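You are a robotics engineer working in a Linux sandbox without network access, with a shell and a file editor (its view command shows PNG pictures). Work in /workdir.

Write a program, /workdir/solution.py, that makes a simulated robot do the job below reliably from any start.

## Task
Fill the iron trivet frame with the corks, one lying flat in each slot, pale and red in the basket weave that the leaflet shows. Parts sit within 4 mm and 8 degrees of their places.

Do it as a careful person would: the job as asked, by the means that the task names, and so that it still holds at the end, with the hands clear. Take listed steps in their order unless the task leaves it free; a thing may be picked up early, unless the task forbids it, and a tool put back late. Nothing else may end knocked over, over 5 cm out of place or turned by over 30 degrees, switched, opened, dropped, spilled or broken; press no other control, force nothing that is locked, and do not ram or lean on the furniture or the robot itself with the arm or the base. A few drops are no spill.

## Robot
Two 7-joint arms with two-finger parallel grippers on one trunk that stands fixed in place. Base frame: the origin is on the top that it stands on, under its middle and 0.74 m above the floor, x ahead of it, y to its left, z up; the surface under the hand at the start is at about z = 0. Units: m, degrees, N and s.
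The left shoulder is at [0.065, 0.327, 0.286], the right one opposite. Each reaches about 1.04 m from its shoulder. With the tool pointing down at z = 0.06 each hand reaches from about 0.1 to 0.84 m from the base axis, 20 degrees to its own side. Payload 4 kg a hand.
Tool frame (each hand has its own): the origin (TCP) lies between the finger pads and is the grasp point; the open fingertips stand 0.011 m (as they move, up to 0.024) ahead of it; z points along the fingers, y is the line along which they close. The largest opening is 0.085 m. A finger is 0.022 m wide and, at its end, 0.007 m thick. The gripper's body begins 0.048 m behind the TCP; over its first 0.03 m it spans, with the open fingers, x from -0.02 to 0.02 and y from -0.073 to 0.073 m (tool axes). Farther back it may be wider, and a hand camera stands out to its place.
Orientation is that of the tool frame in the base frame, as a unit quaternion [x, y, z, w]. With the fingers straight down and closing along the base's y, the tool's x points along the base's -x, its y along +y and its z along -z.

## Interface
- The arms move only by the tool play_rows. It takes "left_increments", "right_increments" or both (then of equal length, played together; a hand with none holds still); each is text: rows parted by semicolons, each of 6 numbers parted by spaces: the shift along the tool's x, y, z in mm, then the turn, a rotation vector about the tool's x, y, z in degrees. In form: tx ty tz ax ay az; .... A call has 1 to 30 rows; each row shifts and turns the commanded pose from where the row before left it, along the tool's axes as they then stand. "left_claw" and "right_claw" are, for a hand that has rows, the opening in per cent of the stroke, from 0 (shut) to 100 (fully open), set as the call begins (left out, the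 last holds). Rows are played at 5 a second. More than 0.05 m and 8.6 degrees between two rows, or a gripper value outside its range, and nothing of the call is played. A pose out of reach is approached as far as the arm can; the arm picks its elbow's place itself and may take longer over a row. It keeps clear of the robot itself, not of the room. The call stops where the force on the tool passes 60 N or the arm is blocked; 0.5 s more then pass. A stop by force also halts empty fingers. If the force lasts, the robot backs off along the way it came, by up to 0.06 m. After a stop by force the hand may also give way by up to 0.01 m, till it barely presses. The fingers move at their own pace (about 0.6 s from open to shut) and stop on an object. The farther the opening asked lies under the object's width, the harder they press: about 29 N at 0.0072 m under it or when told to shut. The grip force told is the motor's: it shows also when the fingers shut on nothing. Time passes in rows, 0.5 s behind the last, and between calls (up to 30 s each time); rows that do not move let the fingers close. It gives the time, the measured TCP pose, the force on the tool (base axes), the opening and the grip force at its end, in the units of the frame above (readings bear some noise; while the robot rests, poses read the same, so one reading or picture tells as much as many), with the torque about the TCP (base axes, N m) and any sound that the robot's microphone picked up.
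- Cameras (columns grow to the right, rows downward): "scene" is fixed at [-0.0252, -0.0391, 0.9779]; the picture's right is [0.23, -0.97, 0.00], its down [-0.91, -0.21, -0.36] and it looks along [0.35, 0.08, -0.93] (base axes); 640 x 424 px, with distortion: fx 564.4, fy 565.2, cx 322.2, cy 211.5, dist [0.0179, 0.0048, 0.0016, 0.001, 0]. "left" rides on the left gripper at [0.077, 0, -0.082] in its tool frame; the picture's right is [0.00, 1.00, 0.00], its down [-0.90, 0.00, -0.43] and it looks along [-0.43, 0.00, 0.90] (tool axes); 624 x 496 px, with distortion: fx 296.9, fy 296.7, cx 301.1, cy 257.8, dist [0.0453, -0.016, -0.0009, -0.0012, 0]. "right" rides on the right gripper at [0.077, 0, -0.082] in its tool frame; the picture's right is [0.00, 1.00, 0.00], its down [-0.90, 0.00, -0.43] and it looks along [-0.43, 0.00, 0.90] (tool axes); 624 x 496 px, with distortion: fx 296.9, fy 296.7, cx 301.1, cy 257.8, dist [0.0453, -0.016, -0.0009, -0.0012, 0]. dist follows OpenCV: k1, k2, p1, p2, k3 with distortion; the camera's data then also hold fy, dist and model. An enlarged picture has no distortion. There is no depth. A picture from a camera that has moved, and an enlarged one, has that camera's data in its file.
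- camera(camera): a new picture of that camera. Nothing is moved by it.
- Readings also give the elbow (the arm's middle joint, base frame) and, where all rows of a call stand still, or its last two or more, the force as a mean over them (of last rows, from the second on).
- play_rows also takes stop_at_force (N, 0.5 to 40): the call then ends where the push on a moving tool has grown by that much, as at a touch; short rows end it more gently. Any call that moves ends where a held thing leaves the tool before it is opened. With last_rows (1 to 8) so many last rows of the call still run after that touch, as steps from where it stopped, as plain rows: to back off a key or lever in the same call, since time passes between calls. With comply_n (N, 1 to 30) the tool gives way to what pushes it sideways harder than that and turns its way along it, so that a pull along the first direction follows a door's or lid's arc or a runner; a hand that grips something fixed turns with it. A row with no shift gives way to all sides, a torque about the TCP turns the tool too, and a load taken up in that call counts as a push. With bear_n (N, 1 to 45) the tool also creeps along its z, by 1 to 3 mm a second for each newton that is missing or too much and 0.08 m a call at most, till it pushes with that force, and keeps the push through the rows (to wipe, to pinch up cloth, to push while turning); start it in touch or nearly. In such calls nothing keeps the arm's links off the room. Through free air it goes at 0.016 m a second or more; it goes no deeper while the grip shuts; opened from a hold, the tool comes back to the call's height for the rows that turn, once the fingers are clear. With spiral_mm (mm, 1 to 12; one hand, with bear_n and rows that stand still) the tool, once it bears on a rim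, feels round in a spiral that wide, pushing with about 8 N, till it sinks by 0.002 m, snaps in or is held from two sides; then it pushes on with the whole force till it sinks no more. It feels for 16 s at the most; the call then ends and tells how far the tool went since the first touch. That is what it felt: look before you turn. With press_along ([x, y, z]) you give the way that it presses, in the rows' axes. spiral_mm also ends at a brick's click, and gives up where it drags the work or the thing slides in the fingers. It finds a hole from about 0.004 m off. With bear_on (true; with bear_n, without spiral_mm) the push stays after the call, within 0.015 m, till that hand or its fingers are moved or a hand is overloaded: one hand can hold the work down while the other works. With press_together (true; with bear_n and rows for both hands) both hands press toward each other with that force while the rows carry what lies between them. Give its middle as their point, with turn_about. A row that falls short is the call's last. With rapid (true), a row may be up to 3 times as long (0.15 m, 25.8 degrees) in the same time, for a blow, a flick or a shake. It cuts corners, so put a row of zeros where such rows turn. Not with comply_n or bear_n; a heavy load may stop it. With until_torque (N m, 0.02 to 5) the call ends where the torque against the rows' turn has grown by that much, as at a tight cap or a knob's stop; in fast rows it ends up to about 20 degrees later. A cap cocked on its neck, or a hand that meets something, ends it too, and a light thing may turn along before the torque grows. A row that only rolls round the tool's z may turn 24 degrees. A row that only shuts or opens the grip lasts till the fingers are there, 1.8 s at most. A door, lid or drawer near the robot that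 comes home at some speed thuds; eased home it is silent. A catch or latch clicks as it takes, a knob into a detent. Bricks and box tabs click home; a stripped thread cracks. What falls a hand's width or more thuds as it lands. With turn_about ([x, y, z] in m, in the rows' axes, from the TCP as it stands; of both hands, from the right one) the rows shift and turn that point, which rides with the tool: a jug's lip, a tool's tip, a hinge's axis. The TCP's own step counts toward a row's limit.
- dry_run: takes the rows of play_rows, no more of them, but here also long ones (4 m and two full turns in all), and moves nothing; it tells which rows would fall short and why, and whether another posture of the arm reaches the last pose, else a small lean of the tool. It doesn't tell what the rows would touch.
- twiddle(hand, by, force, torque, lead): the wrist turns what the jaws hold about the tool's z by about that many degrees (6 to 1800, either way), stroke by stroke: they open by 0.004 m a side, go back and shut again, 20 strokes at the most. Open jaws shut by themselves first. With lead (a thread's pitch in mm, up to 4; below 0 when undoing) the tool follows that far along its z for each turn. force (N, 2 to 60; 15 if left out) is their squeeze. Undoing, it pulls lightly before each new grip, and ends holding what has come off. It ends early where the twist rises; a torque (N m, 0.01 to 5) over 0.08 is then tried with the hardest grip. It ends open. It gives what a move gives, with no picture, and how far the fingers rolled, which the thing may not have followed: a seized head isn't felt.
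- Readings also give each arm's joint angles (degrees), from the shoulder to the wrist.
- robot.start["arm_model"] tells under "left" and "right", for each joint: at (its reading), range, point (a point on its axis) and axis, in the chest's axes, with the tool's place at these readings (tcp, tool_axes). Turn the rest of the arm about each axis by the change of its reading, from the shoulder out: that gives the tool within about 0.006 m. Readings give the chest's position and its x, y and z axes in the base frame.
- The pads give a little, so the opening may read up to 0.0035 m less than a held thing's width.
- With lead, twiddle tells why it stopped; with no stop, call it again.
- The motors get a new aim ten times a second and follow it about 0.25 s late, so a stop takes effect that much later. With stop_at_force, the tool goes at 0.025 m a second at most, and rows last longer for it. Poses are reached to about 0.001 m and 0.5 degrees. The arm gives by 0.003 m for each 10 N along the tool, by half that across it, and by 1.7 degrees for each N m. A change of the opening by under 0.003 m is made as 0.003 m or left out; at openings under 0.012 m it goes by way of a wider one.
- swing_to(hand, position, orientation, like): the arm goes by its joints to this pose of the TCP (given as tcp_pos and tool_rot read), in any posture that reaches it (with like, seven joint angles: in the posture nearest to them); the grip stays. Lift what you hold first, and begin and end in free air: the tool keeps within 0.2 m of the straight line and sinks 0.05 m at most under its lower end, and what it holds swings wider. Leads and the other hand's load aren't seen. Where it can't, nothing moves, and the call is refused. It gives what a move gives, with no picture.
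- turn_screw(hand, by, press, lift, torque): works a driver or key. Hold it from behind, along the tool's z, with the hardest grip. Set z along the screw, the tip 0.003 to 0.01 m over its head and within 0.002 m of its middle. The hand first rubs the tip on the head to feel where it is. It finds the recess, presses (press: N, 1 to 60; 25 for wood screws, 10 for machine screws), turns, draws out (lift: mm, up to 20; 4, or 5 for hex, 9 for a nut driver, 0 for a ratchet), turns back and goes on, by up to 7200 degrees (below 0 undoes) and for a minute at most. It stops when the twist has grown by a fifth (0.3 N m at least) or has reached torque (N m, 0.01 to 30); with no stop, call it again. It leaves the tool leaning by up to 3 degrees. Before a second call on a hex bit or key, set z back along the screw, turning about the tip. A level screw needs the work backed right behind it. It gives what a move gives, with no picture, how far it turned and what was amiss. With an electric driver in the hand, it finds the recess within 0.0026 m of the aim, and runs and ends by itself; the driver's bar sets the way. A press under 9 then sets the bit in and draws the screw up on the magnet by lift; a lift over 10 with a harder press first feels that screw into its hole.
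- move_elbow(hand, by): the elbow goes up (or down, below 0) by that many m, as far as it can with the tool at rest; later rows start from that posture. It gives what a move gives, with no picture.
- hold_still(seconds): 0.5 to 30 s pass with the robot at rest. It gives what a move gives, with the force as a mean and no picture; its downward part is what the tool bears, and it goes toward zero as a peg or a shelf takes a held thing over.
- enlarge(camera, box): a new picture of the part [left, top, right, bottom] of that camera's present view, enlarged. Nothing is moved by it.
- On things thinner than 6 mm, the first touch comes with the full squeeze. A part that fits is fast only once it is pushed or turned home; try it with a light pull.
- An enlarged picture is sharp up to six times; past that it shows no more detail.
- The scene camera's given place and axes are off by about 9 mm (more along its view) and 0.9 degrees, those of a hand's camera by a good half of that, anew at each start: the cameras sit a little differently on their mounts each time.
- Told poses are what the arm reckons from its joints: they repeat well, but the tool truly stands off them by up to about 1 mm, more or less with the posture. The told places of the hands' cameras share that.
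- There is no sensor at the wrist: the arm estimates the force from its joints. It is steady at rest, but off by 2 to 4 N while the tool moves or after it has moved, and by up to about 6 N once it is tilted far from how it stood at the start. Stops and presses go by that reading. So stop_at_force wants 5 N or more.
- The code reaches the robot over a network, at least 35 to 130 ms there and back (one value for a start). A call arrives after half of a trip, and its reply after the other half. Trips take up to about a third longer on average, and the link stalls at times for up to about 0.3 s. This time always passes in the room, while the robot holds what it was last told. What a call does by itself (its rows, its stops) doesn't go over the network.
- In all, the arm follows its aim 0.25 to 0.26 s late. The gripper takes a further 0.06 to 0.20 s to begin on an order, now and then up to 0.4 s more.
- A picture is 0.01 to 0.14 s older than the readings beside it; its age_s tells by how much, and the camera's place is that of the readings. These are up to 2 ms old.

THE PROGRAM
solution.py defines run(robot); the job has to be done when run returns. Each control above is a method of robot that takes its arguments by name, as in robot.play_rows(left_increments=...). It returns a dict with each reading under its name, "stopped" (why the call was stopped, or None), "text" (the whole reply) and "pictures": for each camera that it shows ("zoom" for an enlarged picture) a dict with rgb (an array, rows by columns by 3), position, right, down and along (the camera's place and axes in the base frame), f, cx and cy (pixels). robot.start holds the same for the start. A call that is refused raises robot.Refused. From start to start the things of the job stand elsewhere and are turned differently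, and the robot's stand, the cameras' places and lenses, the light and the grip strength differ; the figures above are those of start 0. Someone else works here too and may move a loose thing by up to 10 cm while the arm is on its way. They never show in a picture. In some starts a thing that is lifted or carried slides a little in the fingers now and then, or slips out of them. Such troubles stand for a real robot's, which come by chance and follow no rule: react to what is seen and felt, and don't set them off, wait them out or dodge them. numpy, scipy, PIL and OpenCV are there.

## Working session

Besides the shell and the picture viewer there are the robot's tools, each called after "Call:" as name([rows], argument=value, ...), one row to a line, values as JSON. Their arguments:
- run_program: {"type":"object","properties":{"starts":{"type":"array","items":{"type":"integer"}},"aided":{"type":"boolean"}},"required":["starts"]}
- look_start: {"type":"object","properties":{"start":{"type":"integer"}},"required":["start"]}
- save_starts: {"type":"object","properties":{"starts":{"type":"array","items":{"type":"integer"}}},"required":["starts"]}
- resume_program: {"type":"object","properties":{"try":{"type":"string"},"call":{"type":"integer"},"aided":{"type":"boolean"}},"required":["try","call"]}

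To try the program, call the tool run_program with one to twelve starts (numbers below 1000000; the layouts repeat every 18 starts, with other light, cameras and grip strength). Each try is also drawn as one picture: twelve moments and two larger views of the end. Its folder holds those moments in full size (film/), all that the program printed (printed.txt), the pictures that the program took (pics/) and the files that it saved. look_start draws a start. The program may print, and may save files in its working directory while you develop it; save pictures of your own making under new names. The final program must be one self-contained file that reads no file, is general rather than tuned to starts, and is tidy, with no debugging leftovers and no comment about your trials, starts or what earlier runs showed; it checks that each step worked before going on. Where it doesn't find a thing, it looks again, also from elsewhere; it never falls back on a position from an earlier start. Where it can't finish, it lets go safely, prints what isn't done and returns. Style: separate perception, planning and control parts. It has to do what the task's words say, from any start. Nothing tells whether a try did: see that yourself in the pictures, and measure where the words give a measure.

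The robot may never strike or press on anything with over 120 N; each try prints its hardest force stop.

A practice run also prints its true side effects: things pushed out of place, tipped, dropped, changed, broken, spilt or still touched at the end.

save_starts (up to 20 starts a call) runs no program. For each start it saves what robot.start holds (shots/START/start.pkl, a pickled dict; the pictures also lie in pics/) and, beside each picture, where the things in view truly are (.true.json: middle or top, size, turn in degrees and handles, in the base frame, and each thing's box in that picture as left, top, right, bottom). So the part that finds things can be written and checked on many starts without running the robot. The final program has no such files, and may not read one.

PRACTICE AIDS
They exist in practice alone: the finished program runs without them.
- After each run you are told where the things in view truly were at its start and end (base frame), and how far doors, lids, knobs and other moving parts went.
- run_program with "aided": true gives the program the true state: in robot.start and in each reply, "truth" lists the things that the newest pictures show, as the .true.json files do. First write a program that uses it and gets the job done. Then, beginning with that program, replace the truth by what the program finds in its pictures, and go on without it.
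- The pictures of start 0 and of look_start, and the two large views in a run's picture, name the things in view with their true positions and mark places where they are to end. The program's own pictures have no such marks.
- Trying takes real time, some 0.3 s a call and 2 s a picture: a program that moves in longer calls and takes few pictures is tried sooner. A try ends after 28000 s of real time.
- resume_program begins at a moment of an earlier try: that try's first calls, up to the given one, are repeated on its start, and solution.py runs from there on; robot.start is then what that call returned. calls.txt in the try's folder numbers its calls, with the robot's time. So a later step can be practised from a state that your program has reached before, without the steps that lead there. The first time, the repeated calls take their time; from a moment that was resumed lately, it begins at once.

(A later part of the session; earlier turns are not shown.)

```bash
cd /workdir; cat src/p3_control.py
```

```text
# ======================================================================================
# Control
# ======================================================================================

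TOUCH_FORCE = 10.0
SQUEEZE = 0.0085  # how far under a cork's width the jaws are told to close
HIGH = 0.38  # a height of the TCP that is clear of everything on the table
OVERVIEW_DISTANCE = 0.48
OVERVIEW_SPOTS = [(0.29, -0.05), (0.29, 0.3), (0.24, 0.1), (0.29, 0.75), (0.29, -0.4)]
PARKING_SPOT = np.array([0.29, 0.58])  # of the left hand; the right one parks opposite
MOST_SETBACKS = 30


class Setback(Exception):
    """A step did not work. The job goes on from what can then be seen."""


@dataclass
class Load:
    """A cork in the jaws, with its pose in the tool frame."""

    colour: str
    hold: Hold
    pose: Pose

    def seen_from(self, tool):
        return Cork.at(self.colour, tool.carrying(self.pose))


class Arm:
    """One arm with its gripper and camera. A move that does not work raises Setback."""

    def __init__(self, robot, hand, world):
        self.robot, self.hand, self.world = robot, hand, world
        self.reply = robot.start
        self.aim = self.pose  # as commanded: rows count from here
        self.mount = None
        self.table_tone = None
        self.load = None

    def reading(self, name):
        return self.reply[f"{self.hand}_{name}"]

    @property
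    def pose(self):
        axes = Rotation.from_quat(self.reading("tool_rot")).as_matrix()
        return Pose(np.array(self.reading("tcp_pos")), axes)

    @property
    def joints(self):
        return np.array(self.reading("joint angles"))

    def holds(self, hold):
        return abs(self.reading("width") - hold.width) < 0.004

    def _call(self, control, **arguments):
        try:
            self.reply = control(**arguments)
        except self.robot.Refused as refusal:
            raise Setback(f"refused: {refusal}") from None
        if self.reply["stopped"]:
            self.aim = self.pose
            raise Setback(f"the {self.hand} arm stopped: {self.reply['stopped']}")

    def _check_arrival(self, goal):
        distance, angle = self.pose.gap_to(goal)
        arrived = distance < 0.005 and angle < 3
        self.aim = goal if arrived else self.pose
        if not arrived:
            raise Setback(f"the {self.hand} arm fell short of its goal")
        if self.load and not self.holds(self.load.hold):
            raise Setback("the cork slipped out of the fingers")

    def move(self, *way, step=0.04, opening=None, guarded=False):
        """Go through poses in straight lines; a guarded move ends at a touch."""
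        rows = rows_through(self.aim, way, step, 8.0) + ["0 0 0 0 0 0"]
        options = {"stop_at_force": TOUCH_FORCE} if guarded else {}
        if opening is not None:
            options[f"{self.hand}_claw"] = 100 * opening / STROKE
        for first in range(0, len(rows), 30):
            options[f"{self.hand}_increments"] = ";".join(rows[first : first + 30])
            self._call(self.robot.play_rows, **options)
        self._check_arrival(way[-1])

    def set_opening(self, opening):
        self.move(self.aim, opening=opening)

    def rise_to(self, height):
        if self.aim.position[2] < height - 0.002:
            self.move(self.aim.shifted((height - self.aim.position[2]) * UP))

    def lower_to(self, goal):
        """Move over a pose and come down on it, feeling the way where things may be touched."""
        height = max(self.aim.position[2] - goal.position[2], 0.0)
        if height > 0.04:
            self.move(goal.shifted(height * UP), goal.shifted(0.035 * UP))
            self.move(goal, step=0.005, guarded=True)
        else:
            self.move(goal.shifted(height * UP), goal, step=0.005, guarded=True)

    def let_go(self):
        """Open a little, and rise clear."""
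        width, self.load = self.load.hold.width, None
        self.set_opening(width + RELEASE_GAP)
        self.move(self.aim.shifted(HOVER * UP))

    def can_follow(self, way):
        rows = ";".join(rows_through(self.aim, way, 0.15, 50.0))
        with suppress(self.robot.Refused):
            reply = self.robot.dry_run(**{f"{self.hand}_increments": rows})
            return "every row is in reach" in reply["text"]
        return False

    def travel(self, goal):
        """Swing through free air to a pose, in the posture that suits it."""
        for route in islice(swing_routes(self.world, self.hand, self.joints, goal), 5):
            before = self.reply
            try:
                for pose, joints in route:
                    self._swing(pose, joints)
                return
            except Setback:
                if self.reply is not before:
                    raise
        raise Setback(f"no clear way for the {self.hand} arm")

    def _swing(self, pose, joints):
        self._call(
            self.robot.swing_to,
            hand=self.hand,
            position=pose.position.tolist(),
            orientation=Rotation.from_matrix(pose.axes).as_quat().tolist(),
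            like=joints.tolist(),
        )
        self._check_arrival(pose)

    def look(self):
        picture = self.robot.camera(camera=self.hand)["pictures"][self.hand]
        return View(picture, self.reading("width"), self.mount, self.table_tone)

    def look_from(self, pose):
        if pose is not self.aim:
            self.travel(pose)
        self.set_opening(STROKE)
        return self.look()


class Team:
    """Both arms. They take turns, and the idle one waits high up on its own side."""

    def __init__(self, robot, world):
        self.world = world
        self.arms = {hand: Arm(robot, hand, world) for hand in SIDE}
        self.working = self.arms["right"]
        self.parked = set()

    def park(self, arm):
        if arm.hand not in self.parked:
            spot = PARKING_SPOT * (1, SIDE[arm.hand])
            _, (pose,) = easiest(self.world, arm.hand, overview_choices(spot, OVERVIEW_DISTANCE))
            arm.travel(pose)
            self.parked.add(arm.hand)

    def use(self, hand):
        for arm in self.arms.values():
            if arm.hand != hand:
                self.park(arm)
        self.parked.discard(hand)
        self.working = self.arms[hand]
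        return self.working

    def use_for(self, choices):
        """Set the arm to work that best reaches one of some sets of poses; gives that set."""
        options = []
        for hand in self.arms:
            cost, poses = easiest(self.world, hand, choices)
            options.append((cost + CHANGE_OF_ARMS * (hand != self.working.hand), hand, poses))
        _, hand, poses = min(options, key=lambda option: option[0])
        if poses:
            self.use(hand)
        return poses


class Observer:
    """Takes the cameras to where something has to be seen, and keeps the world up to date."""

    def __init__(self, team, world):
        self.team, self.world = team, world
        self.yaws = cycle((0, 60, -60))  # a second look at something comes from another side

    def survey(self):
        """Find the frame, the trays, the boards and the corks from high up."""
        for arm in self.team.arms.values():
            arm.rise_to(HIGH)
        self.team.use("right")
        self._note_overview(self.team.arms["left"].look_from(self.team.arms["left"].aim))
        for view in self._overviews(OVERVIEW_SPOTS):
            self._note_overview(view)
            if self.world.frame is not None and len(self.world.trays) >= 2:
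                break
        if self.world.frame is None:
            raise Setback("the frame is not in sight")
        for view in self._overviews([(0.42, self.world.frame.y + by) for by in (0.25, 0, -0.3)]):
            self._note_overview(view)

    def calibrate(self, arm):
        """Find out, once for each arm, how its camera sits and how it sees the table."""
        if arm.mount is not None:
            return
        _, poses = easiest(self.world, arm.hand, calibration_choices(self.world.frame))
        if not poses:
            raise Setback(f"the {arm.hand} camera cannot be brought over the frame")
        views = [arm.look_from(pose) for pose in poses]
        result = calibrate_mount(views, self.world.frame)
        if result is None:
            self._find_frame_again()
            raise Setback("the views of the frame do not agree")
        arm.mount, self.world.frame = result
        arm.table_tone = np.mean([view.table_tone for view in views], axis=0)

    def locate_frame(self, view):
        """Measure the frame in a view, and search the view if it is not where it was."""
        frame = fit_frame(view, self.world.frame, (0.006, 0.003, 0.001))
        if frame is None:
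            found = find_frame(view)
            frame = found and fit_frame(view, found)
        return self._note_frame(view, frame)

    def inspect_frame(self):
        """See from three places how each slot is, and which corks lie on and around the frame."""
        world, before = self.world, self.world.frame
        views = self._stereo_views((before.x, before.y))
        if not views or not all([self.locate_frame(view) for view in views]):
            self._find_frame_again()
            raise Setback("the frame is not where it was")
        frame = world.frame
        if np.hypot(frame.x - before.x, frame.y - before.y) > 0.03:
            raise Setback("the frame has been moved")
        world.filled = {slot for slot in SLOTS if is_seated(views, frame, slot)}
        world.loose = [cork for cork in world.loose if not world.is_on_frame(cork)]
        if len(world.filled) < len(SLOTS):
            self._note_corks_in_depth(views, (frame.x, frame.y))
        empty = {slot for slot in SLOTS if all(is_empty(view, frame, slot) for view in views)}
        world.covered = set(SLOTS) - world.filled - empty

    def examine(self, spot):
        """See from three places which corks lie around a spot."""
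        views = self._stereo_views(spot)
        if views:
            self._note_trays(views[0])
            self._note_corks_in_depth(views, spot)

    def look_again(self, arm, cork):
        """The cork below the hand as it lies now, or None if it is not there."""
        world, view = self.world, arm.look()
        if world.lies_flat(cork):
            self._note_lying_corks(view, area_around(cork.centre, 0.14))
            near = [c for c in world.loose if c is not cork and c.is_near(cork, 0.03, 90)]
            again = min(near, key=lambda c: c.gap_to(cork)[0], default=None)
        else:
            again = refit_cork(view, cork)
            world.take_in([again] if again else [], [cork])
        world.loose = [known for known in world.loose if known is not cork]
        return again

    def measure_load(self, arm):
        """A view past the held cork, after seeing how it sits in the fingers."""
        view = arm.look()
        if arm.load.hold is BY_ENDS:
            cork = find_held_cork(view, arm.load.seen_from(view.tool))
            if cork is not None:
                arm.load.pose = view.tool.inverse().carrying(cork.pose)
        for cork in [arm.load.seen_from(view.tool)] + self.world.seated():
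            view.hide_cork(cork)
        return view

    def _overviews(self, spots):
        for spot in spots:
            for pose in self.team.use_for(overview_choices(spot, OVERVIEW_DISTANCE)):
                yield self.team.working.look_from(pose)

    def _stereo_views(self, spot):
        poses = self.team.use_for(stereo_choices(spot, next(self.yaws)))
        if poses:
            self.calibrate(self.team.working)
        return [self.team.working.look_from(pose) for pose in poses]

    def _find_frame_again(self):
        for view in self._overviews([(0.29, self.world.frame.y)] + OVERVIEW_SPOTS):
            if self._note_frame(view, find_frame(view)):
                return
        raise Setback("the frame is not in sight")

    def _note_overview(self, view):
        for board in find_boards(view):
            self.world.add_board(board)
        self._note_frame(view, find_frame(view))
        self._note_trays(view)
        self._note_lying_corks(view, WORK_AREA)

    def _note_frame(self, view, frame):
        world = self.world
        if frame is None or world.is_print(view.camera.position, frame.pose.position):
            return False
        world.frame = frame.turned_toward(world.frame.yaw if world.frame else 45.0)
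        return True

    def _note_trays(self, view):
        for new in find_trays(view):
            others = [t for t in self.world.trays if np.hypot(t.x - new.x, t.y - new.y) > 0.2]
            self.world.trays = others + [new]

    def _note_lying_corks(self, view, area):
        world = self.world
        raised = [cork for cork in world.loose if not world.lies_flat(cork)]
        expected = [c for c in world.loose if c not in raised and is_in_sight(c, [view], area)]
        found = [
            cork
            for cork in find_lying_corks(view, area, expected)
            if not world.is_on_frame(cork)
            and not world.is_print(view.camera.position, cork.centre)
            and not any(cork.overlaps(other) for other in raised)
        ]
        world.take_in(found, expected)

    def _note_corks_in_depth(self, views, spot):
        world, area = self.world, area_around(spot, 0.2)
        found = []
        for cork in find_corks_in_depth(views, area, world.seated()):
            slot = world.slot_of(cork)
            if slot is not None:
                world.filled.add(slot)
            elif not world.is_print(views[0].camera.position, cork.centre):
                found.append(cork)
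        world.take_in(found, [cork for cork in world.loose if is_in_sight(cork, views, area)])


class Job:
    """Fills the frame in checked steps, and takes stock after each one that did not work."""

    def __init__(self, robot):
        self.world = World()
        self.team = Team(robot, self.world)
        self.observer = Observer(self.team, self.world)
        self.frame_in_doubt = False
        self.left_cork_at = None
        self.spots_searched = 0
        self.pushes = Counter()

    def run(self):
        for _ in range(MOST_SETBACKS):
            try:
                while self.step():
                    pass
                break
            except Setback as setback:
                print(f"Setback: {setback}.")
                self.frame_in_doubt = True
                self.free_hand(self.team.working)
        for arm in self.team.arms.values():
            with suppress(Setback):
                self.team.park(arm)
        self.report()

    def step(self):
        """Do the next useful thing; False when there is none left."""
        if self.world.frame is None:
            self.observer.survey()
        elif self.left_cork_at is not None:
            spot, self.left_cork_at = self.left_cork_at, None
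            self.observer.examine(spot)
        elif self.frame_in_doubt:
            self.observer.inspect_frame()
            self.frame_in_doubt = False
        elif len(self.world.filled) < len(SLOTS):
            return self.push_caught_cork() or self.transfer_cork() or self.search()
        else:
            return False
        return True

    def report(self):
        missing = [slot for slot in SLOTS if slot not in self.world.filled]
        if self.world.frame is None:
            print("Not done: the trivet frame was not found.")
        elif missing:
            for row, cell, _ in missing:
                print(f"Not done: no {WEAVE[row][cell]} cork in row {row + 1}, cell {cell + 1}.")
        elif self.frame_in_doubt:
            print("Not done: the last look over the filled frame.")
        else:
            print("Done: a cork lies flat in each slot.")

    def search(self):
        """Look at one more spot for missing corks; False when all have been looked at."""
        spots = search_spots(self.world)
        if self.spots_searched >= len(spots):
            return False
        self.spots_searched += 1
        self.frame_in_doubt = bool(self.world.covered) and self.spots_searched <= 2
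        self.observer.examine(spots[self.spots_searched - 1])
        return True

    def transfer_cork(self):
        """Fetch a cork and seat it; one whose ends are blocked is first laid on a tray."""
        postures = {hand: arm.joints for hand, arm in self.team.arms.items()}
        plan = next_transfer(self.world, postures, self.team.working.hand)
        if plan is None:
            return False
        grip, slot = plan
        arm = self.team.use(grip.hand)
        self.observer.calibrate(arm)
        self.pick(arm, grip)
        self.spots_searched = 0
        if self.world.covered:
            self.frame_in_doubt = True
        if arm.load.hold is BY_ENDS:
            self.seat(arm, slot)
        else:
            self.free_hand(arm)
        return True

    def pick(self, arm, grip):
        try:
            for _ in range(3):
                arm.travel(grip.pose.shifted(HOVER * UP))
                arm.set_opening(grip.opening)
                cork = self.observer.look_again(arm, grip.cork)
                if cork is None:
                    raise Setback("the cork is not where it was seen")
                new = best_grip(self.world, arm.hand, arm.joints, cork)
                if new is None:
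                    raise Setback("there is no room to grip the cork")
                (distance, angle), grip = grip.pose.gap_to(new.pose), new
                if distance < 0.025 and angle < 20:
                    return self.close_on(arm, grip)
            raise Setback("the cork does not lie still")
        except Setback:
            grip.cork.failures[grip.kind] += 1
            raise

    def close_on(self, arm, grip):
        if abs(arm.reading("width") - grip.opening) > 0.002:
            arm.set_opening(grip.opening)
        arm.lower_to(grip.pose)
        arm.set_opening(grip.hold.width - SQUEEZE)
        if not arm.holds(grip.hold):
            arm.set_opening(grip.opening)
            raise Setback("the jaws did not close on the cork")
        self.world.loose.remove(grip.cork)
        arm.load = Load(grip.cork.colour, grip.hold, grip.pose.inverse().carrying(grip.cork.pose))

    def carry(self, arm, target):
        """Take the held cork over a target, low and level if the arm can do that."""
        world, offset = self.world, arm.load.pose.position
        height = carry_height(world)
        arm.move(arm.aim.shifted((height - arm.aim.to_base(offset)[2]) * UP), step=0.02)
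        lift = (height - target.centre[2]) * UP
        poses = place_poses(world, arm.hand, target, arm.load.hold, offset, arm.joints)
        if not poses:
            raise Setback("the place for the cork is out of reach")
        for pose in poses[:6]:
            for way in level_ways(world, arm.aim, pose.shifted(lift), offset):
                if arm.can_follow(way + [pose]):
                    return arm.move(*way, step=0.03)
        arm.move(arm.aim.shifted(0.04 * UP))
        arm.travel(poses[0].shifted(lift + 0.04 * UP))
        arm.move(poses[0].shifted(lift))

    def seat(self, arm, slot):
        """Lower the held cork into a slot in two stages, each after a look, and check it."""
        world = self.world
        lengthwise = (0,) if slot_colour(slot) == "pale" else (1,)
        self.carry(arm, world.frame.seat(slot))
        view = self.observer.measure_load(arm)
        frame = fit_frame(view, world.frame, ways=lengthwise)
        if frame is None:
            arm.move(arm.aim.shifted(0.09 * UP))
            if not self.observer.locate_frame(self.observer.measure_load(arm)):
                raise Setback("the frame is not where it was")
            self.carry(arm, world.frame.seat(slot))
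        for spare in (0.007, 0.0):
            if frame is None:
                view = self.observer.measure_load(arm)
                frame = fit_frame(view, world.frame, ways=())
            if frame is None:
                raise Setback("the frame is not where it was")
            if not is_empty(view, frame, slot):
                raise Setback("the slot is not free")
            world.frame, frame = frame, None
            cork = arm.load.seen_from(view.tool)
            arm.lower_to(release_pose(world, arm.aim, cork, slot).shifted(spare * UP))
        arm.let_go()
        view = arm.look()
        world.frame = fit_frame(view, world.frame, ways=()) or world.frame
        if not is_seated([view], world.frame, slot):
            raise Setback("the cork is not seen lying flat in its slot")
        world.filled.add(slot)
        self.frame_in_doubt |= len(world.filled) == len(SLOTS)

    def push_caught_cork(self):
        """Push in a cork that lies in its slot with one end up on the wall."""
        world, arm = self.world, self.team.working
        for cork in world.loose:
            slot = caught_slot(world, cork)
            poses = slot and self.pushes[slot] < 3 and push_poses(world, arm.hand, cork, slot)
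            if not poses:
                continue
            self.pushes[slot] += 1
            self.frame_in_doubt = True
            arm.travel(poses[0].shifted(HOVER * UP))
            arm.set_opening(PUSH_OPENING)
            view = arm.look()
            cork = self.observer.look_again(arm, cork)
            if cork is None or not self.observer.locate_frame(view):
                raise Setback("the cork is not where it was seen")
            start, end = push_poses(world, arm.hand, cork, slot) or poses
            if start.gap_to(poses[0])[1] < 20:
                arm.lower_to(start)
                arm.move(end, step=0.002, guarded=True)
                arm.move(start, start.shifted(HOVER * UP))
            return True
        return False

    def free_hand(self, arm):
        """Lay down what the hand still holds, on a tray if it can, and rise clear."""
        if arm.load is not None:
            with suppress(Setback):
                if arm.holds(arm.load.hold):
                    self.carry_to_tray(arm)
            with suppress(Setback):
                if arm.holds(arm.load.hold):
                    centre = arm.load.seen_from(arm.aim).centre
                    drop = centre[2] - CORK_RADIUS - self.world.ground(centre[None])[0] - 0.001
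                    arm.lower_to(arm.aim.shifted(-drop * UP))
            self.left_cork_at = arm.pose.position[:2]
            with suppress(Setback):
                arm.let_go()
        with suppress(Setback):
            arm.rise_to(0.13)

    def carry_to_tray(self, arm):
        load = arm.load
        places = resting_places(self.world, load.seen_from(arm.aim))
        in_reach = (
            p for p in places if place_poses(self.world, arm.hand, p, load.hold, load.pose.position)
        )
        for place in islice(in_reach, 4):
            self.carry(arm, place)
            if is_bare_tray(self.observer.measure_load(arm), place):
                return


def run(robot):
    Job(robot).run()
```

```bash
cd /workdir; cat dev/tail.py dev/fault.py dev/lib.py dev/sum.py dev/make.py dev/ed.py
```

```text
import builtins,pickle,time,traceback
np.set_printoptions(precision=1,suppress=True,linewidth=200)
LOG=open('log.txt','w'); META=[]; DEV={'T':None,'own':None,'clock':0,'tag':''}
def log(*a): builtins.print('%6.1f'%DEV['clock'],*a,file=LOG,flush=True)
def print(*a): log('PRINT',*a); builtins.print(*a)
def _tc(T): return [Cork('pale' if 'pale' in t['name'] else 'red',np.array(t['centre']),t['yaw']+90,t['tilt']-90) for t in T if 'cork' in t['name']]
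def _tf(T): return [Frame(*t['centre'][:2],t['yaw']) for t in T if 'frame' in t['name']][0]
def _watch(T,tcp):
    if not T: return
    DEV['T']=T; K=DEV.setdefault('K',[]); f=_tf(T); first=len(META)<3
    for t in T:
        c=np.array(t['centre'])
        if any(n==t['name'] and np.linalg.norm(c-k)<0.004 for n,k in K): continue
        if 'cork' in t['name']:
            if np.linalg.norm(c-tcp)<0.035: continue
            if any(_tc([t])[0].is_near(f.seat(s),0.004,6) for s in SLOTS): continue
        K.append((t['name'],c))
        known=any(np.linalg.norm(c-k.centre)<0.02 for k in DEV['job'].world.loose)
        if not first and not ('cork' in t['name'] and known): log('MOVED',t['name'],t['centre'],t['yaw'],t['tilt'])
def _look(self):
    r=self.robot.camera(camera=self.hand); p=r['pictures'][self.hand]; _watch(r.get('truth'),self.pose.position)
    m={k:v for k,v in p.items() if k!='rgb'}; w=self.world
    m.update(hand=self.hand,width=self.reading('width'),mount=self.mount,tone=self.table_tone,truth=r.get('truth'),tag='%s<%s'%tuple(f.name for f in traceback.extract_stack()[-2:-4:-1]),clock=DEV['clock'],frame=w.frame and (w.frame.x,w.frame.y,w.frame.yaw),filled=set(w.filled),loose=[(c.colour,c.centre,c.yaw,c.tilt) for c in w.loose],load=self.load and (self.load.colour,self.load.pose.position,self.load.pose.axes))
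    META.append(m); pickle.dump(META,open('meta.pkl','wb')); log('   pic',len(META)-1,m['tag'])
    return View(p,self.reading('width'),self.mount,self.table_tone)
Arm.look=_look
_call0=Arm._call
def _call(self,control,**k):
    try: _call0(self,control,**k)
    finally:
        DEV['clock']=self.reply['clock']
        if self.reply.get('stopped'): log('STOP',self.reply['text'][:300].replace('\n',' '))
Arm._call=_call
def _wrap(cls,name,before=None,after=None):
    f=getattr(cls,name)
    def g(self,*a,**k):
        if before: before(self,*a,**k)
        r=f(self,*a,**k)
        if after: after(self,r,*a,**k)
        return r
    setattr(cls,name,g)
def _desc(p): return 'pos %s yaw %.0f lean %.0f'%(np.round(p.position*1e3),wrap(heading(p.axes[:,1])-90),np.degrees(np.arcsin(p.axes[2,0])))
def _b_close(self,arm,g):
    DEV['own']=None
    if DEV['T']:
        d=[np.linalg.norm(np.array(t['centre'])-g.cork.centre) for t in DEV['T']]; i=int(np.argmin(d))
        if d[i]<0.02: DEV['own']=i
    log('PICK',arm.hand,g.cork.colour,np.round(g.cork.centre*1e3),'ends' if g.hold is BY_ENDS else 'SIDES',_desc(g.pose),'off',g.pose.to_local(g.cork.centre)*1e3,'cost %.1f sup %.2f'%(g.cost,g.cork.support),'err',DEV['own'] is not None and (g.cork.centre-DEV['T'][DEV['own']]['centre'])*1e3)
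_wrap(Job,'close_on',_b_close)
_wrap(Job,'pick',lambda s,a,g: log(' target',a.hand,g.cork.colour,np.round(g.cork.centre*1e3),round(g.cork.yaw),round(g.cork.tilt),'sup %.2f cost %.1f'%(g.cork.support,g.cost)))
def _b_go(self):
    log('  letgo',_desc(self.aim),'inhand',self.load.pose.position*1e3,'z %.1f'%(self.load.seen_from(self.pose).centre[2]*1e3),'w',self.reading('width'),'F',self.reading('contact_force'))
_wrap(Arm,'let_go',_b_go)
def _a_seat(self,r,arm,slot):
    e=None
    if DEV['T']:
        s=_tf(DEV['T']).turned_toward(self.world.frame.yaw).seat(slot); c=min(_tc(DEV['T']),key=lambda c:c.gap_to(s)[0])
        if c.gap_to(s)[0]<0.015: e=(s.pose.to_local(c.centre)*1e3,c.tilt)
    log('SEATED',slot,e)
_wrap(Job,'seat',None,_a_seat)
def _state(self,r,*a):
    w=self.world
    log('STATE frame',w.frame and np.array([w.frame.x*1e3,w.frame.y*1e3,w.frame.yaw]),'filled',len(w.filled),'covered',w.covered,'trays',[np.round([t.x*1e3,t.y*1e3,t.yaw]) for t in w.trays],'boards',[np.round([*b.foot.position[:2]*1e3,heading(b.foot.axes[:,0]),b.half_width*1e3]) for b in w.boards],'loose',Counter(c.colour for c in w.loose),[(c.colour,np.round(c.centre*1e3),round(c.yaw),round(c.tilt),round(float(c.support),2)) for c in w.loose if not w.lies_flat(c) or not any(t.reach_of(c.centre)<0.11 for t in w.trays)])
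for _n in ('survey','inspect_frame','examine'): _wrap(Observer,_n,(lambda n: lambda s,*a: log(n.upper(),a))(_n),_state)
_wrap(Team,'park',lambda s,a: a.hand not in s.parked and log('PARK',a.hand))
_cal0=calibrate_mount
def calibrate_mount(v,f):
    r=_cal0(v,f); log('CAL',r and (r[0][:3]*1e3,np.round(r[0][3:],2).tolist(),np.array([r[1].x*1e3,r[1].y*1e3,r[1].yaw]))); return r
_cf0=Arm.can_follow
def _cf(self,way):
    r=_cf0(self,way)
    if not r: log('  cannot follow',_desc(way[-1]))
    return r
Arm.can_follow=_cf
_sw0=Arm._swing
def _sw(self,pose,joints):
    try: _sw0(self,pose,joints)
    except Setback as e: log('  swing failed',_desc(pose),joints,self.joints,e); raise
    if np.abs(self.joints-joints).max()>25: log('  swing posture differs',joints,self.joints)
Arm._swing=_sw
def run(robot):
    t0=time.process_time(); DEV['T']=robot.start.get('truth'); job=DEV['job']=Job(robot)
    try: job.run()
    except Exception: log(traceback.format_exc()); raise
    log('cpu',time.process_time()-t0,'pics',len(META))
    T=robot.camera(camera='scene').get('truth')
    if T:
        f=_tf(T); E=[min(((c.gap_to(f.seat(s))[0]*1e3,c.gap_to(f.seat(s))[1]) for s in SLOTS if slot_colour(s)==c.colour)) for c in _tc(T)]
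        print('TRUTH worst mm/deg',np.max(E,axis=0),'n',len(E),'clock',DEV['clock'])
import random
FK={'now':None,'n':0}
KINDS=globals().get('KINDS') or ['slip_lift','slip_way','slip_way','slip_way','slip_over','along','across','frame','cork']
_tr0=Job.transfer_cork
def _tr(self):
    if 'rng' not in FK: FK['rng']=random.Random(int(self.team.working.robot.start['pictures']['scene']['rgb'].sum())+globals().get('SEED',0))
    r=FK['rng']; FK['now']=r.choice(KINDS) if r.random()<0.35 and FK['n']<7 else None
    return _tr0(self)
Job.transfer_cork=_tr
def _fire(*a): log('FAULT',FK['now'],*a); FK['now']=None; FK['n']+=1
def _drop(arm,way):
    w=arm.load.hold.width; rows=rows_through(arm.aim,way,0.03,8.0)[:4]+['0 0 0 0 0 0']; h=arm.hand
    arm.robot.play_rows(**{h+'_increments':';'.join(rows),h+'_claw':100*(w+0.012)/STROKE})
    arm.reply=arm.robot.play_rows(**{h+'_increments':'0 0 0 0 0 0;0 0 0 0 0 0',h+'_claw':100*(w-SQUEEZE)/STROKE}); arm.aim=arm.pose
    raise Setback('injected slip')
_mv0=Arm.move
def _mv(self,*way,**k):
    f=FK['now']
    if self.load and f and len(way)==8:
        if f=='slip_lift': _fire(self.aim.position*1e3); _drop(self,[self.aim])
        if f=='slip_way':
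            n=FK['rng'].randint(1,7); _mv0(self,*way[:n],**k); _fire(self.aim.position*1e3); _drop(self,way[n:n+2])
        if f=='slip_over': _mv0(self,*way,**k); _fire(self.aim.position*1e3); _drop(self,[self.aim.shifted(np.array([FK['rng'].uniform(-.02,.02),FK['rng'].uniform(-.02,.02),0]))])
    return _mv0(self,*way,**k)
Arm.move=_mv
_lg0=Arm.let_go
def _lg(self):
    f=FK['now']; r=FK['rng']
    if f in ('along','across'):
        d=r.choice((-1,1))*(r.uniform(.003,.008) if f=='along' else r.uniform(.006,.013)); _fire(d)
        self.move(self.aim.shifted(0.008*UP)); self.move(self.aim.shifted(d*self.aim.axes[:,1 if f=='along' else 0]))
    _lg0(self)
Arm.let_go=_lg
_seat0=Job.seat
def _seat(self,arm,slot):
    if FK['now']=='frame':
        r=FK['rng']; f=self.world.frame; a=r.uniform(0,6.28); d=r.uniform(0.005,0.1); g=Frame(f.x-abs(d*np.cos(a)),f.y+d*np.sin(a),f.yaw+r.uniform(-20,20)); _fire(np.array([g.x-f.x,g.y-f.y])*1e3,g.yaw-f.yaw); self.world.frame=g
    _seat0(self,arm,slot)
Job.seat=_seat
_pick0=Job.pick
def _pick(self,arm,grip):
    if FK['now']=='cork':
        r=FK['rng']; a=r.uniform(0,6.28); d=r.uniform(0.01,0.1); c=grip.cork; old=c.centre,c.yaw; c.centre=c.centre+np.array([np.cos(a),np.sin(a),0])*d; c.yaw+=r.uniform(-30,30)
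        g=best_grip(self.world,arm.hand,arm.joints,c)
        if g: grip=g; _fire(d)
        else: c.centre,c.yaw=old
    _pick0(self,arm,grip)
Job.pick=_pick
_pp0=push_poses
def push_poses(w,h,c,s):
    r=_pp0(w,h,c,s); log('PUSH',s,c.centre*1e3,round(c.tilt),r and [_desc(p) for p in r]); return r
import glob,pickle,os,sys,time,json,numpy as np,cv2
src=''.join(open(f).read() for f in sorted(glob.glob('/workdir/src/p*.py')))
open('/workdir/dev/built.py','w').write(src)
from built import *
np.set_printoptions(precision=2,suppress=True,linewidth=200)
def load_run(d):
    if os.path.exists(d+'/pics.pkl'): return pickle.load(open(d+'/pics.pkl','rb'))
    M=pickle.load(open(d+'/meta.pkl','rb'))
    F=sorted([f for f in glob.glob(d+'/pics/*.png') if not os.path.basename(f).startswith('000') and 'scene' not in f],key=lambda f:int(os.path.basename(f).split('_')[0]))
    if len(F)!=len(M): print('count',len(F),len(M))
    for m,f in zip(M,F): m['file']=f
    return M
def pic(m):
    if 'rgb' in m: return m
    return dict(m,rgb=cv2.imread(m['file'])[:,:,::-1].copy())
def tcorks(T): return [Cork('pale' if 'pale' in t['name'] else 'red',np.array(t['centre']),t['yaw']+90,t['tilt']-90) for t in T if 'cork' in t['name']]
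def tframe(T): return [Frame(*t['centre'][:2],t['yaw']) for t in T if 'frame' in t['name']][0]
def draw(v,corks=(),frame=None,boards=(),trays=(),mask=True,gain=1.3):
    im=np.clip(v.rgb*gain,0,255).astype(np.uint8).copy()
    if mask:
        cv2.drawContours(im,cv2.findContours((v.free>0).astype(np.uint8),cv2.RETR_LIST,cv2.CHAIN_APPROX_NONE)[0],-1,(0,128,255),1)
    def dots(P,c):
        for u in v.project(P): cv2.circle(im,tuple(int(k) for k in np.round(u*16)),8,c,-1,cv2.LINE_AA,4)
    for c in corks: dots(c.pose.to_base(cork_outline(v,c.pose).points),(0,255,255) if c.colour=='pale' else (0,255,0))
    if frame: dots(frame.pose.to_base(frame_outline(v,frame.pose).points),(255,0,255))
    for b in boards: dots(b.foot.to_base(box_points([0],np.linspace(-1,1,80)*b.half_width,[0])),(255,0,0))
    for t in trays:
        s=np.linspace(-1,1,30)*TRAY_HALF; dots(t.pose.to_base(np.r_[box_points(s,(-TRAY_HALF,TRAY_HALF),[0.01]),box_points((-TRAY_HALF,TRAY_HALF),s,[0.01])]),(255,255,0))
    return im
def sheet(ims,cols,name='/workdir/my/t.png',scale=1):
    ims=[cv2.resize(i,None,fx=scale,fy=scale,interpolation=cv2.INTER_AREA) for i in ims]
    ims+=[ims[0]*0]*(-len(ims)%cols)
    cv2.imwrite(name,np.vstack([np.hstack(ims[i:i+cols]) for i in range(0,len(ims),cols)])[:,:,::-1])
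import sys,glob,re
for d in sorted(glob.glob('/workdir/runs/%s_*'%sys.argv[1]),key=lambda d:int(d.split('start')[-1])):
    print('==',d.split('/')[-1]); L=open(d+'/log.txt').read().splitlines()
    n=0
    for i,l in enumerate(L):
        if re.search('Setback|MOVED|STOP|failed|differs|Trace|Error|Not done|TRUTH|SIDES|FAULT|PUSH',l) or ('STATE' in l and ('covered {' in l or not l.endswith('[]'))):
            if 'STATE' in l: l=re.sub(r'trays .*loose','loose',l)
            n+=1
            if n<=(int(sys.argv[3]) if len(sys.argv)>3 else 14) or 'TRUTH' in l: print(l.replace('array','')[:int(sys.argv[2]) if len(sys.argv)>2 else 260])
import glob,sys
src=''.join(open(f).read() for f in sorted(glob.glob('/workdir/src/p*.py')))
for t in sys.argv[1:]: src+='\n\n'+open(f'/workdir/dev/{t}.py').read()
open('/workdir/solution.py','w').write(src)
print(len(src.splitlines()),'lines')
def sub(f,a,b,n=1):
    f={'0':'/workdir/src/p0_model.py','1':'/workdir/src/p1_perception.py','2':'/workdir/src/p2_planning.py','3':'/workdir/src/p3_control.py'}.get(str(f),f)
    s=open(f).read(); assert s.count(a)==n,(f,a,s.count(a)); open(f,'w').write(s.replace(a,b))
```

```bash
cd /workdir; python3 dev/make.py tail
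```

```text
1926 lines
```

Call:
run_program(starts=[200,201,202,203,204,205,206,207])

```text
start 200: the program ran to its end; ended at 546 s after 347 calls; force stops 0; side effects: none; picture: runs/012_start200/film.png
truly, at the start (base frame, m): iron trivet frame middle [0.388, 0.005, 0.01], turned -10.0 degrees; pale cork middle [0.242, 0.304, 0.016], turned 70.0 degrees; pale cork middle [0.445, -0.287, 0.016], turned -2.0 degrees; wine-dyed cork middle [0.224, 0.23, 0.016], turned 77.0 degrees; wine-dyed cork middle [0.364, 0.197, 0.016], turned 91.0 degrees; pale cork middle [0.33, 0.361, 0.016], turned 85.0 degrees; pale cork middle [0.373, -0.21, 0.016], turned 104.0 degrees; wine-dyed cork middle [0.26, 0.378, 0.016], turned 68.0 degrees; wine-dyed cork middle [0.294, 0.214, 0.016], turned -10.0 degrees; pale cork middle [0.312, 0.288, 0.016], turned -27.0 degrees; pale cork middle [0.372, -0.362, 0.016], turned 0.0 degrees; wine-dyed cork middle [0.3, -0.361, 0.016], turned 88.0 degrees; wine-dyed cork middle [0.444, -0.363, 0.016], turned 93.0 degrees; pale cork middle [0.373, -0.286, 0.016], turned 0.0 degrees; pale cork middle [0.4, 0.345, 0.016], turned -21.0 degrees; wine-dyed cork middle [0.301, -0.285, 0.016], turned -15.0 degrees
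truly, at the end (base frame, m): iron trivet frame middle [0.388, 0.005, 0.01], turned -10.0 degrees; pale cork middle [0.433, -0.042, 0.02], turned 80.0 degrees; pale cork middle [0.33, -0.024, 0.02], turned 80.0 degrees; wine-dyed cork middle [0.391, -0.048, 0.02], turned 170.0 degrees; wine-dyed cork middle [0.367, -0.044, 0.02], turned -10.0 degrees; pale cork middle [0.39, 0.018, 0.02], turned 80.0 degrees; pale cork middle [0.386, -0.008, 0.02], turned 80.0 degrees; wine-dyed cork middle [0.451, -0.006, 0.02], turned -10.0 degrees; wine-dyed cork middle [0.349, 0.012, 0.02], turned -10.0 degrees; pale cork middle [0.326, -0.05, 0.02], turned -100.0 degrees; pale cork middle [0.446, 0.035, 0.02], turned 80.0 degrees; wine-dyed cork middle [0.409, 0.054, 0.02], turned 170.0 degrees; wine-dyed cork middle [0.325, 0.016, 0.02], turned -10.0 degrees; pale cork middle [0.343, 0.051, 0.02], turned 80.0 degrees; pale cork middle [0.451, 0.06, 0.02], turned -100.0 degrees; wine-dyed cork middle [0.384, 0.058, 0.02], turned -11.0 degrees
Done: a cork lies flat in each slot.

start 201: the program ran to its end; ended at 537 s after 339 calls; force stops 0; side effects: none; picture: runs/012_start201/film.png
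truly, at the start (base frame, m): iron trivet frame middle [0.324, 0.501, 0.01], turned -90.0 degrees; pale cork middle [0.191, 0.807, 0.016], turned 64.0 degrees; pale cork middle [0.334, 0.267, 0.016], turned 4.0 degrees; wine-dyed cork middle [0.166, 0.735, 0.016], turned 71.0 degrees; wine-dyed cork middle [0.302, 0.689, 0.016], turned 86.0 degrees; pale cork middle [0.284, 0.856, 0.016], turned 80.0 degrees; pale cork middle [0.254, 0.335, 0.016], turned 111.0 degrees; wine-dyed cork middle [0.216, 0.879, 0.016], turned 62.0 degrees; wine-dyed cork middle [0.234, 0.712, 0.016], turned -16.0 degrees; pale cork middle [0.259, 0.784, 0.016], turned -33.0 degrees; pale cork middle [0.27, 0.183, 0.016], turned 6.0 degrees; wine-dyed cork middle [0.198, 0.176, 0.016], turned 95.0 degrees; wine-dyed cork middle [0.342, 0.191, 0.016], turned 100.0 degrees; pale cork middle [0.262, 0.259, 0.016], turned 6.0 degrees; pale cork middle [0.352, 0.832, 0.016], turned -27.0 degrees; wine-dyed cork middle [0.19, 0.252, 0.016], turned -9.0 degrees
truly, at the end (base frame, m): iron trivet frame middle [0.324, 0.501, 0.01], turned -90.0 degrees; pale cork middle [0.363, 0.553, 0.02], turned 0.0 degrees; pale cork middle [0.338, 0.501, 0.02], turned 180.0 degrees; wine-dyed cork middle [0.377, 0.488, 0.02], turned 90.0 degrees; wine-dyed cork middle [0.377, 0.513, 0.02], turned 90.0 degrees; pale cork middle [0.363, 0.449, 0.02], turned 0.0 degrees; pale cork middle [0.286, 0.553, 0.02], turned 180.0 degrees; wine-dyed cork middle [0.324, 0.436, 0.02], turned -90.0 degrees; wine-dyed cork middle [0.324, 0.539, 0.02], turned -90.0 degrees; pale cork middle [0.389, 0.553, 0.02], turned 180.0 degrees; pale cork middle [0.285, 0.45, 0.02], turned 180.0 degrees; wine-dyed cork middle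 [0.273, 0.489, 0.02], turned -90.0 degrees; wine-dyed cork middle [0.324, 0.566, 0.02], turned 90.0 degrees; pale cork middle [0.26, 0.449, 0.02], turned 0.0 degrees; pale cork middle [0.389, 0.449, 0.02], turned 0.0 degrees; wine-dyed cork middle [0.273, 0.514, 0.02], turned -91.0 degrees
Done: a cork lies flat in each slot.

start 202: the program ran to its end; ended at 601 s after 369 calls; force stops 0; side effects: none; picture: runs/012_start202/film.png
truly, at the start (base frame, m): iron trivet frame middle [0.225, 0.061, 0.01], turned 100.0 degrees; pale cork middle [0.185, 0.313, 0.016], turned 81.0 degrees; pale cork middle [0.363, -0.223, 0.016], turned -7.0 degrees; wine-dyed cork middle [0.182, 0.237, 0.016], turned 88.0 degrees; wine-dyed cork middle [0.326, 0.232, 0.016], turned 103.0 degrees; pale cork middle [0.26, 0.386, 0.016], turned 97.0 degrees; pale cork middle [0.298, -0.141, 0.016], turned 100.0 degrees; wine-dyed cork middle [0.188, 0.389, 0.016], turned 79.0 degrees; wine-dyed cork middle [0.254, 0.234, 0.016], turned 1.0 degrees; pale cork middle [0.257, 0.31, 0.016], turned -16.0 degrees; pale cork middle [0.284, -0.293, 0.016], turned -5.0 degrees; wine-dyed cork middle [0.213, -0.286, 0.016], turned 84.0 degrees; wine-dyed cork middle [0.356, -0.299, 0.016], turned 89.0 degrees; pale cork middle [0.291, -0.217, 0.016], turned -5.0 degrees; pale cork middle [0.332, 0.383, 0.016], turned -10.0 degrees; wine-dyed cork middle [0.219, -0.211, 0.016], turned -20.0 degrees
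truly, at the end (base frame, m): iron trivet frame middle [0.225, 0.061, 0.01], turned 100.0 degrees; pale cork middle [0.153, 0.101, 0.02], turned -170.0 degrees; pale cork middle [0.238, 0.063, 0.02], turned 10.0 degrees; wine-dyed cork middle [0.172, 0.065, 0.02], turned 99.0 degrees; wine-dyed cork middle [0.219, 0.099, 0.02], turned 100.0 degrees; pale cork middle [0.178, 0.106, 0.02], turned -170.0 degrees; pale cork middle [0.297, 0.021, 0.02], turned -170.0 degrees; wine-dyed cork middle [0.214, 0.125, 0.02], turned 100.0 degrees; wine-dyed cork middle [0.176, 0.04, 0.02], turned -82.0 degrees; pale cork middle [0.17, -0.001, 0.02], turned -171.0 degrees; pale cork middle [0.195, 0.003, 0.02], turned 10.0 degrees; wine-dyed cork middle [0.235, -0.003, 0.02], turned 101.0 degrees; wine-dyed cork middle [0.274, 0.082, 0.02], turned 100.0 degrees; pale cork middle [0.254, 0.119, 0.02], turned 9.0 degrees; pale cork middle [0.212, 0.059, 0.02], turned -170.0 degrees; wine-dyed cork middle [0.278, 0.057, 0.02], turned -81.0 degrees
Setback: the cork is not seen lying flat in its slot.
Setback: the cork is not seen lying flat in its slot.
Done: a cork lies flat in each slot.

start 203: the program ran to its end; ended at 508 s after 330 calls; force stops 0; side effects: none; picture: runs/012_start203/film.png
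truly, at the start (base frame, m): iron trivet frame middle [0.404, 0.001, 0.01], turned -91.0 degrees; pale cork middle [0.195, 0.248, 0.016], turned 85.0 degrees; pale cork middle [0.372, -0.265, 0.016], turned -1.0 degrees; wine-dyed cork middle [0.198, 0.172, 0.016], turned 92.0 degrees; wine-dyed cork middle [0.342, 0.177, 0.016], turned 107.0 degrees; pale cork middle [0.264, 0.327, 0.016], turned 101.0 degrees; pale cork middle [0.3, -0.189, 0.016], turned 105.0 degrees; wine-dyed cork middle [0.192, 0.324, 0.016], turned 84.0 degrees; wine-dyed cork middle [0.27, 0.175, 0.016], turned 5.0 degrees; pale cork middle [0.267, 0.251, 0.016], turned -12.0 degrees; pale cork middle [0.301, -0.341, 0.016], turned 1.0 degrees; wine-dyed cork middle [0.229, -0.342, 0.016], turned 89.0 degrees; wine-dyed cork middle [0.373, -0.341, 0.016], turned 94.0 degrees; pale cork middle [0.3, -0.265, 0.016], turned 1.0 degrees; pale cork middle [0.336, 0.329, 0.016], turned -5.0 degrees; wine-dyed cork middle [0.228, -0.266, 0.016], turned -14.0 degrees
truly, at the end (base frame, m): iron trivet frame middle [0.404, 0.001, 0.01], turned -91.0 degrees; pale cork middle [0.418, 0.0, 0.02], turned -1.0 degrees; pale cork middle [0.391, 0.002, 0.02], turned -1.0 degrees; wine-dyed cork middle [0.403, -0.037, 0.02], turned 89.0 degrees; wine-dyed cork middle [0.457, 0.013, 0.02], turned 88.0 degrees; pale cork middle [0.442, -0.052, 0.02], turned -1.0 degrees; pale cork middle [0.47, 0.051, 0.02], turned 179.0 degrees; wine-dyed cork middle [0.352, -0.011, 0.02], turned -92.0 degrees; wine-dyed cork middle [0.455, -0.013, 0.02], turned -92.0 degrees; pale cork middle [0.468, -0.052, 0.02], turned -1.0 degrees; pale cork middle [0.341, 0.055, 0.02], turned -1.0 degrees; wine-dyed cork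 middle [0.353, 0.015, 0.02], turned -91.0 degrees; wine-dyed cork middle [0.405, 0.04, 0.02], turned 89.0 degrees; pale cork middle [0.365, -0.05, 0.02], turned -2.0 degrees; pale cork middle [0.367, 0.054, 0.02], turned 0.0 degrees; wine-dyed cork middle [0.406, 0.066, 0.02], turned -91.0 degrees
Done: a cork lies flat in each slot.

start 204: the program ran to its end; ended at 869 s after 463 calls; force stops 0; side effects: none; picture: runs/012_start204/film.png
truly, at the start (base frame, m): iron trivet frame middle [0.324, 0.005, 0.01], turned 176.0 degrees; pale cork middle [0.18, 0.246, 0.016], turned 86.0 degrees; pale cork middle [0.35, -0.275, 0.016], turned -7.0 degrees; wine-dyed cork middle [0.184, 0.17, 0.016], turned 93.0 degrees; wine-dyed cork middle [0.328, 0.177, 0.016], turned 108.0 degrees; pale cork middle [0.248, 0.325, 0.016], turned 102.0 degrees; pale cork middle [0.285, -0.192, 0.016], turned 99.0 degrees; wine-dyed cork middle [0.176, 0.322, 0.016], turned 84.0 degrees; wine-dyed cork middle [0.256, 0.173, 0.016], turned 6.0 degrees; pale cork middle [0.252, 0.249, 0.016], turned -11.0 degrees; pale cork middle [0.27, -0.344, 0.016], turned -5.0 degrees; wine-dyed cork middle [0.199, -0.337, 0.016], turned 83.0 degrees; wine-dyed cork middle [0.342, -0.351, 0.016], turned 88.0 degrees; pale cork middle [0.278, -0.268, 0.016], turned -5.0 degrees; pale cork middle [0.32, 0.329, 0.016], turned -5.0 degrees; wine-dyed cork middle [0.206, -0.261, 0.016], turned -20.0 degrees
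truly, at the end (base frame, m): iron trivet frame middle [0.324, 0.005, 0.01], turned 176.0 degrees; pale cork middle [0.371, -0.064, 0.02], turned 86.0 degrees; pale cork middle [0.276, 0.073, 0.02], turned -94.0 degrees; wine-dyed cork middle [0.307, -0.045, 0.02], turned -4.0 degrees; wine-dyed cork middle [0.259, 0.01, 0.02], turned 176.0 degrees; pale cork middle [0.269, -0.03, 0.02], turned 86.0 degrees; pale cork middle [0.372, -0.038, 0.02], turned -93.0 degrees; wine-dyed cork middle [0.341, 0.056, 0.02], turned 176.0 degrees; wine-dyed cork middle [0.362, 0.002, 0.02], turned -4.0 degrees; pale cork middle [0.267, -0.055, 0.02], turned -94.0 degrees; pale cork middle [0.379, 0.04, 0.02], turned 86.0 degrees; wine-dyed cork middle [0.316, 0.058, 0.02], turned -4.0 degrees; wine-dyed cork middle [0.286, 0.008, 0.02], turned 176.0 degrees; pale cork middle [0.324, 0.017, 0.02], turned -94.0 degrees; pale cork middle [0.275, 0.048, 0.02], turned -94.0 degrees; wine-dyed cork middle [0.388, 0.0, 0.02], turned 177.0 degrees
Setback: the cork is not where it was seen.
Done: a cork lies flat in each slot.

start 205: the program ran to its end; ended at 502 s after 334 calls; force stops 0; side effects: none; picture: runs/012_start205/film.png
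truly, at the start (base frame, m): iron trivet frame middle [0.383, 0.119, 0.01], turned -93.0 degrees; pale cork middle [0.213, 0.387, 0.016], turned 78.0 degrees; pale cork middle [0.317, -0.171, 0.016], turned -5.0 degrees; wine-dyed cork middle [0.207, 0.311, 0.016], turned 85.0 degrees; wine-dyed cork middle [0.35, 0.299, 0.016], turned 100.0 degrees; pale cork middle [0.292, 0.456, 0.016], turned 94.0 degrees; pale cork middle [0.25, -0.091, 0.016], turned 101.0 degrees; wine-dyed cork middle [0.22, 0.463, 0.016], turned 76.0 degrees; wine-dyed cork middle [0.279, 0.305, 0.016], turned -2.0 degrees; pale cork middle [0.285, 0.381, 0.016], turned -19.0 degrees; pale cork middle [0.241, -0.243, 0.016], turned -3.0 degrees; wine-dyed cork middle [0.169, -0.239, 0.016], turned 86.0 degrees; wine-dyed cork middle [0.313, -0.247, 0.016], turned 91.0 degrees; pale cork middle [0.245, -0.167, 0.016], turned -3.0 degrees; pale cork middle [0.364, 0.45, 0.016], turned -13.0 degrees; wine-dyed cork middle [0.173, -0.163, 0.016], turned -18.0 degrees
truly, at the end (base frame, m): iron trivet frame middle [0.383, 0.119, 0.01], turned -93.0 degrees; pale cork middle [0.322, 0.174, 0.02], turned 176.0 degrees; pale cork middle [0.446, 0.063, 0.02], turned -3.0 degrees; wine-dyed cork middle [0.333, 0.134, 0.02], turned 87.0 degrees; wine-dyed cork middle [0.381, 0.054, 0.02], turned 87.0 degrees; pale cork middle [0.316, 0.07, 0.02], turned 177.0 degrees; pale cork middle [0.396, 0.118, 0.02], turned 176.0 degrees; wine-dyed cork middle [0.387, 0.183, 0.02], turned 87.0 degrees; wine-dyed cork middle [0.331, 0.108, 0.02], turned -94.0 degrees; pale cork middle [0.343, 0.068, 0.02], turned -3.0 degrees; pale cork middle [0.451, 0.167, 0.02], turned 177.0 degrees; wine-dyed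 cork middle [0.436, 0.129, 0.02], turned 87.0 degrees; wine-dyed cork middle [0.385, 0.157, 0.02], turned -93.0 degrees; pale cork middle [0.419, 0.065, 0.02], turned -3.0 degrees; pale cork middle [0.371, 0.12, 0.02], turned -4.0 degrees; wine-dyed cork middle [0.434, 0.103, 0.02], turned 88.0 degrees
Done: a cork lies flat in each slot.

start 206: the program ran to its end; ended at 521 s after 344 calls; force stops 0; side effects: none; picture: runs/012_start206/film.png
truly, at the start (base frame, m): iron trivet frame middle [0.3, 0.055, 0.01], turned -8.0 degrees; pale cork middle [0.218, 0.34, 0.016], turned 79.0 degrees; pale cork middle [0.333, -0.214, 0.016], turned -3.0 degrees; wine-dyed cork middle [0.212, 0.264, 0.016], turned 86.0 degrees; wine-dyed cork middle [0.356, 0.254, 0.016], turned 101.0 degrees; pale cork middle [0.295, 0.411, 0.016], turned 95.0 degrees; pale cork middle [0.263, -0.136, 0.016], turned 103.0 degrees; wine-dyed cork middle [0.223, 0.416, 0.016], turned 77.0 degrees; wine-dyed cork middle [0.284, 0.259, 0.016], turned -1.0 degrees; pale cork middle [0.29, 0.335, 0.016], turned -18.0 degrees; pale cork middle [0.259, -0.288, 0.016], turned -1.0 degrees; wine-dyed cork middle [0.187, -0.286, 0.016], turned 87.0 degrees; wine-dyed cork middle [0.331, -0.29, 0.016], turned 92.0 degrees; pale cork middle [0.261, -0.212, 0.016], turned -1.0 degrees; pale cork middle [0.367, 0.405, 0.016], turned -12.0 degrees; wine-dyed cork middle [0.189, -0.21, 0.016], turned -16.0 degrees
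truly, at the end (base frame, m): iron trivet frame middle [0.3, 0.055, 0.01], turned -8.0 degrees; pale cork middle [0.36, 0.113, 0.02], turned 82.0 degrees; pale cork middle [0.347, 0.01, 0.02], turned 82.0 degrees; wine-dyed cork middle [0.32, 0.105, 0.02], turned -8.0 degrees; wine-dyed cork middle [0.236, 0.063, 0.02], turned -8.0 degrees; pale cork middle [0.258, 0.126, 0.02], turned -96.0 degrees; pale cork middle [0.241, -0.002, 0.02], turned 82.0 degrees; wine-dyed cork middle [0.294, 0.109, 0.02], turned 172.0 degrees; wine-dyed cork middle [0.364, 0.047, 0.02], turned 172.0 degrees; pale cork middle [0.302, 0.069, 0.02], turned 82.0 degrees; pale cork middle [0.254, 0.1, 0.02], turned 82.0 degrees; wine-dyed cork middle [0.263, 0.061, 0.02], turned -8.0 degrees; wine-dyed cork middle [0.281, 0.006, 0.02], turned 172.0 degrees; pale cork middle [0.343, -0.015, 0.02], turned 82.0 degrees; pale cork middle [0.299, 0.043, 0.02], turned -97.0 degrees; wine-dyed cork middle [0.307, 0.003, 0.02], turned -8.0 degrees
Done: a cork lies flat in each slot.

start 207: the program ran to its end; ended at 516 s after 333 calls; force stops 0; side effects: none; picture: runs/012_start207/film.png
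truly, at the start (base frame, m): iron trivet frame middle [0.264, 0.047, 0.01], turned -6.0 degrees; pale cork middle [0.177, 0.318, 0.016], turned 81.0 degrees; pale cork middle [0.37, -0.223, 0.016], turned -6.0 degrees; wine-dyed cork middle [0.174, 0.242, 0.016], turned 88.0 degrees; wine-dyed cork middle [0.318, 0.237, 0.016], turned 103.0 degrees; pale cork middle [0.251, 0.392, 0.016], turned 97.0 degrees; pale cork middle [0.304, -0.142, 0.016], turned 101.0 degrees; wine-dyed cork middle [0.179, 0.394, 0.016], turned 79.0 degrees; wine-dyed cork middle [0.246, 0.24, 0.016], turned 1.0 degrees; pale cork middle [0.249, 0.316, 0.016], turned -16.0 degrees; pale cork middle [0.293, -0.293, 0.016], turned -4.0 degrees; wine-dyed cork middle [0.221, -0.288, 0.016], turned 85.0 degrees; wine-dyed cork middle [0.365, -0.298, 0.016], turned 90.0 degrees; pale cork middle [0.298, -0.218, 0.016], turned -4.0 degrees; pale cork middle [0.323, 0.389, 0.016], turned -10.0 degrees; wine-dyed cork middle [0.226, -0.213, 0.016], turned -19.0 degrees
truly, at the end (base frame, m): iron trivet frame middle [0.264, 0.047, 0.01], turned -6.0 degrees; pale cork middle [0.322, 0.106, 0.02], turned 84.0 degrees; pale cork middle [0.312, 0.003, 0.02], turned 84.0 degrees; wine-dyed cork middle [0.282, 0.097, 0.02], turned -6.0 degrees; wine-dyed cork middle [0.225, 0.05, 0.02], turned -6.0 degrees; pale cork middle [0.32, 0.08, 0.02], turned -96.0 degrees; pale cork middle [0.206, -0.012, 0.02], turned 84.0 degrees; wine-dyed cork middle [0.257, 0.1, 0.02], turned 174.0 degrees; wine-dyed cork middle [0.328, 0.04, 0.02], turned 173.0 degrees; pale cork middle [0.217, 0.091, 0.02], turned 85.0 degrees; pale cork middle [0.22, 0.116, 0.02], turned -96.0 degrees; wine-dyed cork middle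 [0.245, -0.003, 0.02], turned 174.0 degrees; wine-dyed cork middle [0.199, 0.054, 0.02], turned -6.0 degrees; pale cork middle [0.263, 0.034, 0.02], turned 83.0 degrees; pale cork middle [0.265, 0.06, 0.02], turned 84.0 degrees; wine-dyed cork middle [0.271, -0.006, 0.02], turned 174.0 degrees
Done: a cork lies flat in each slot.
```

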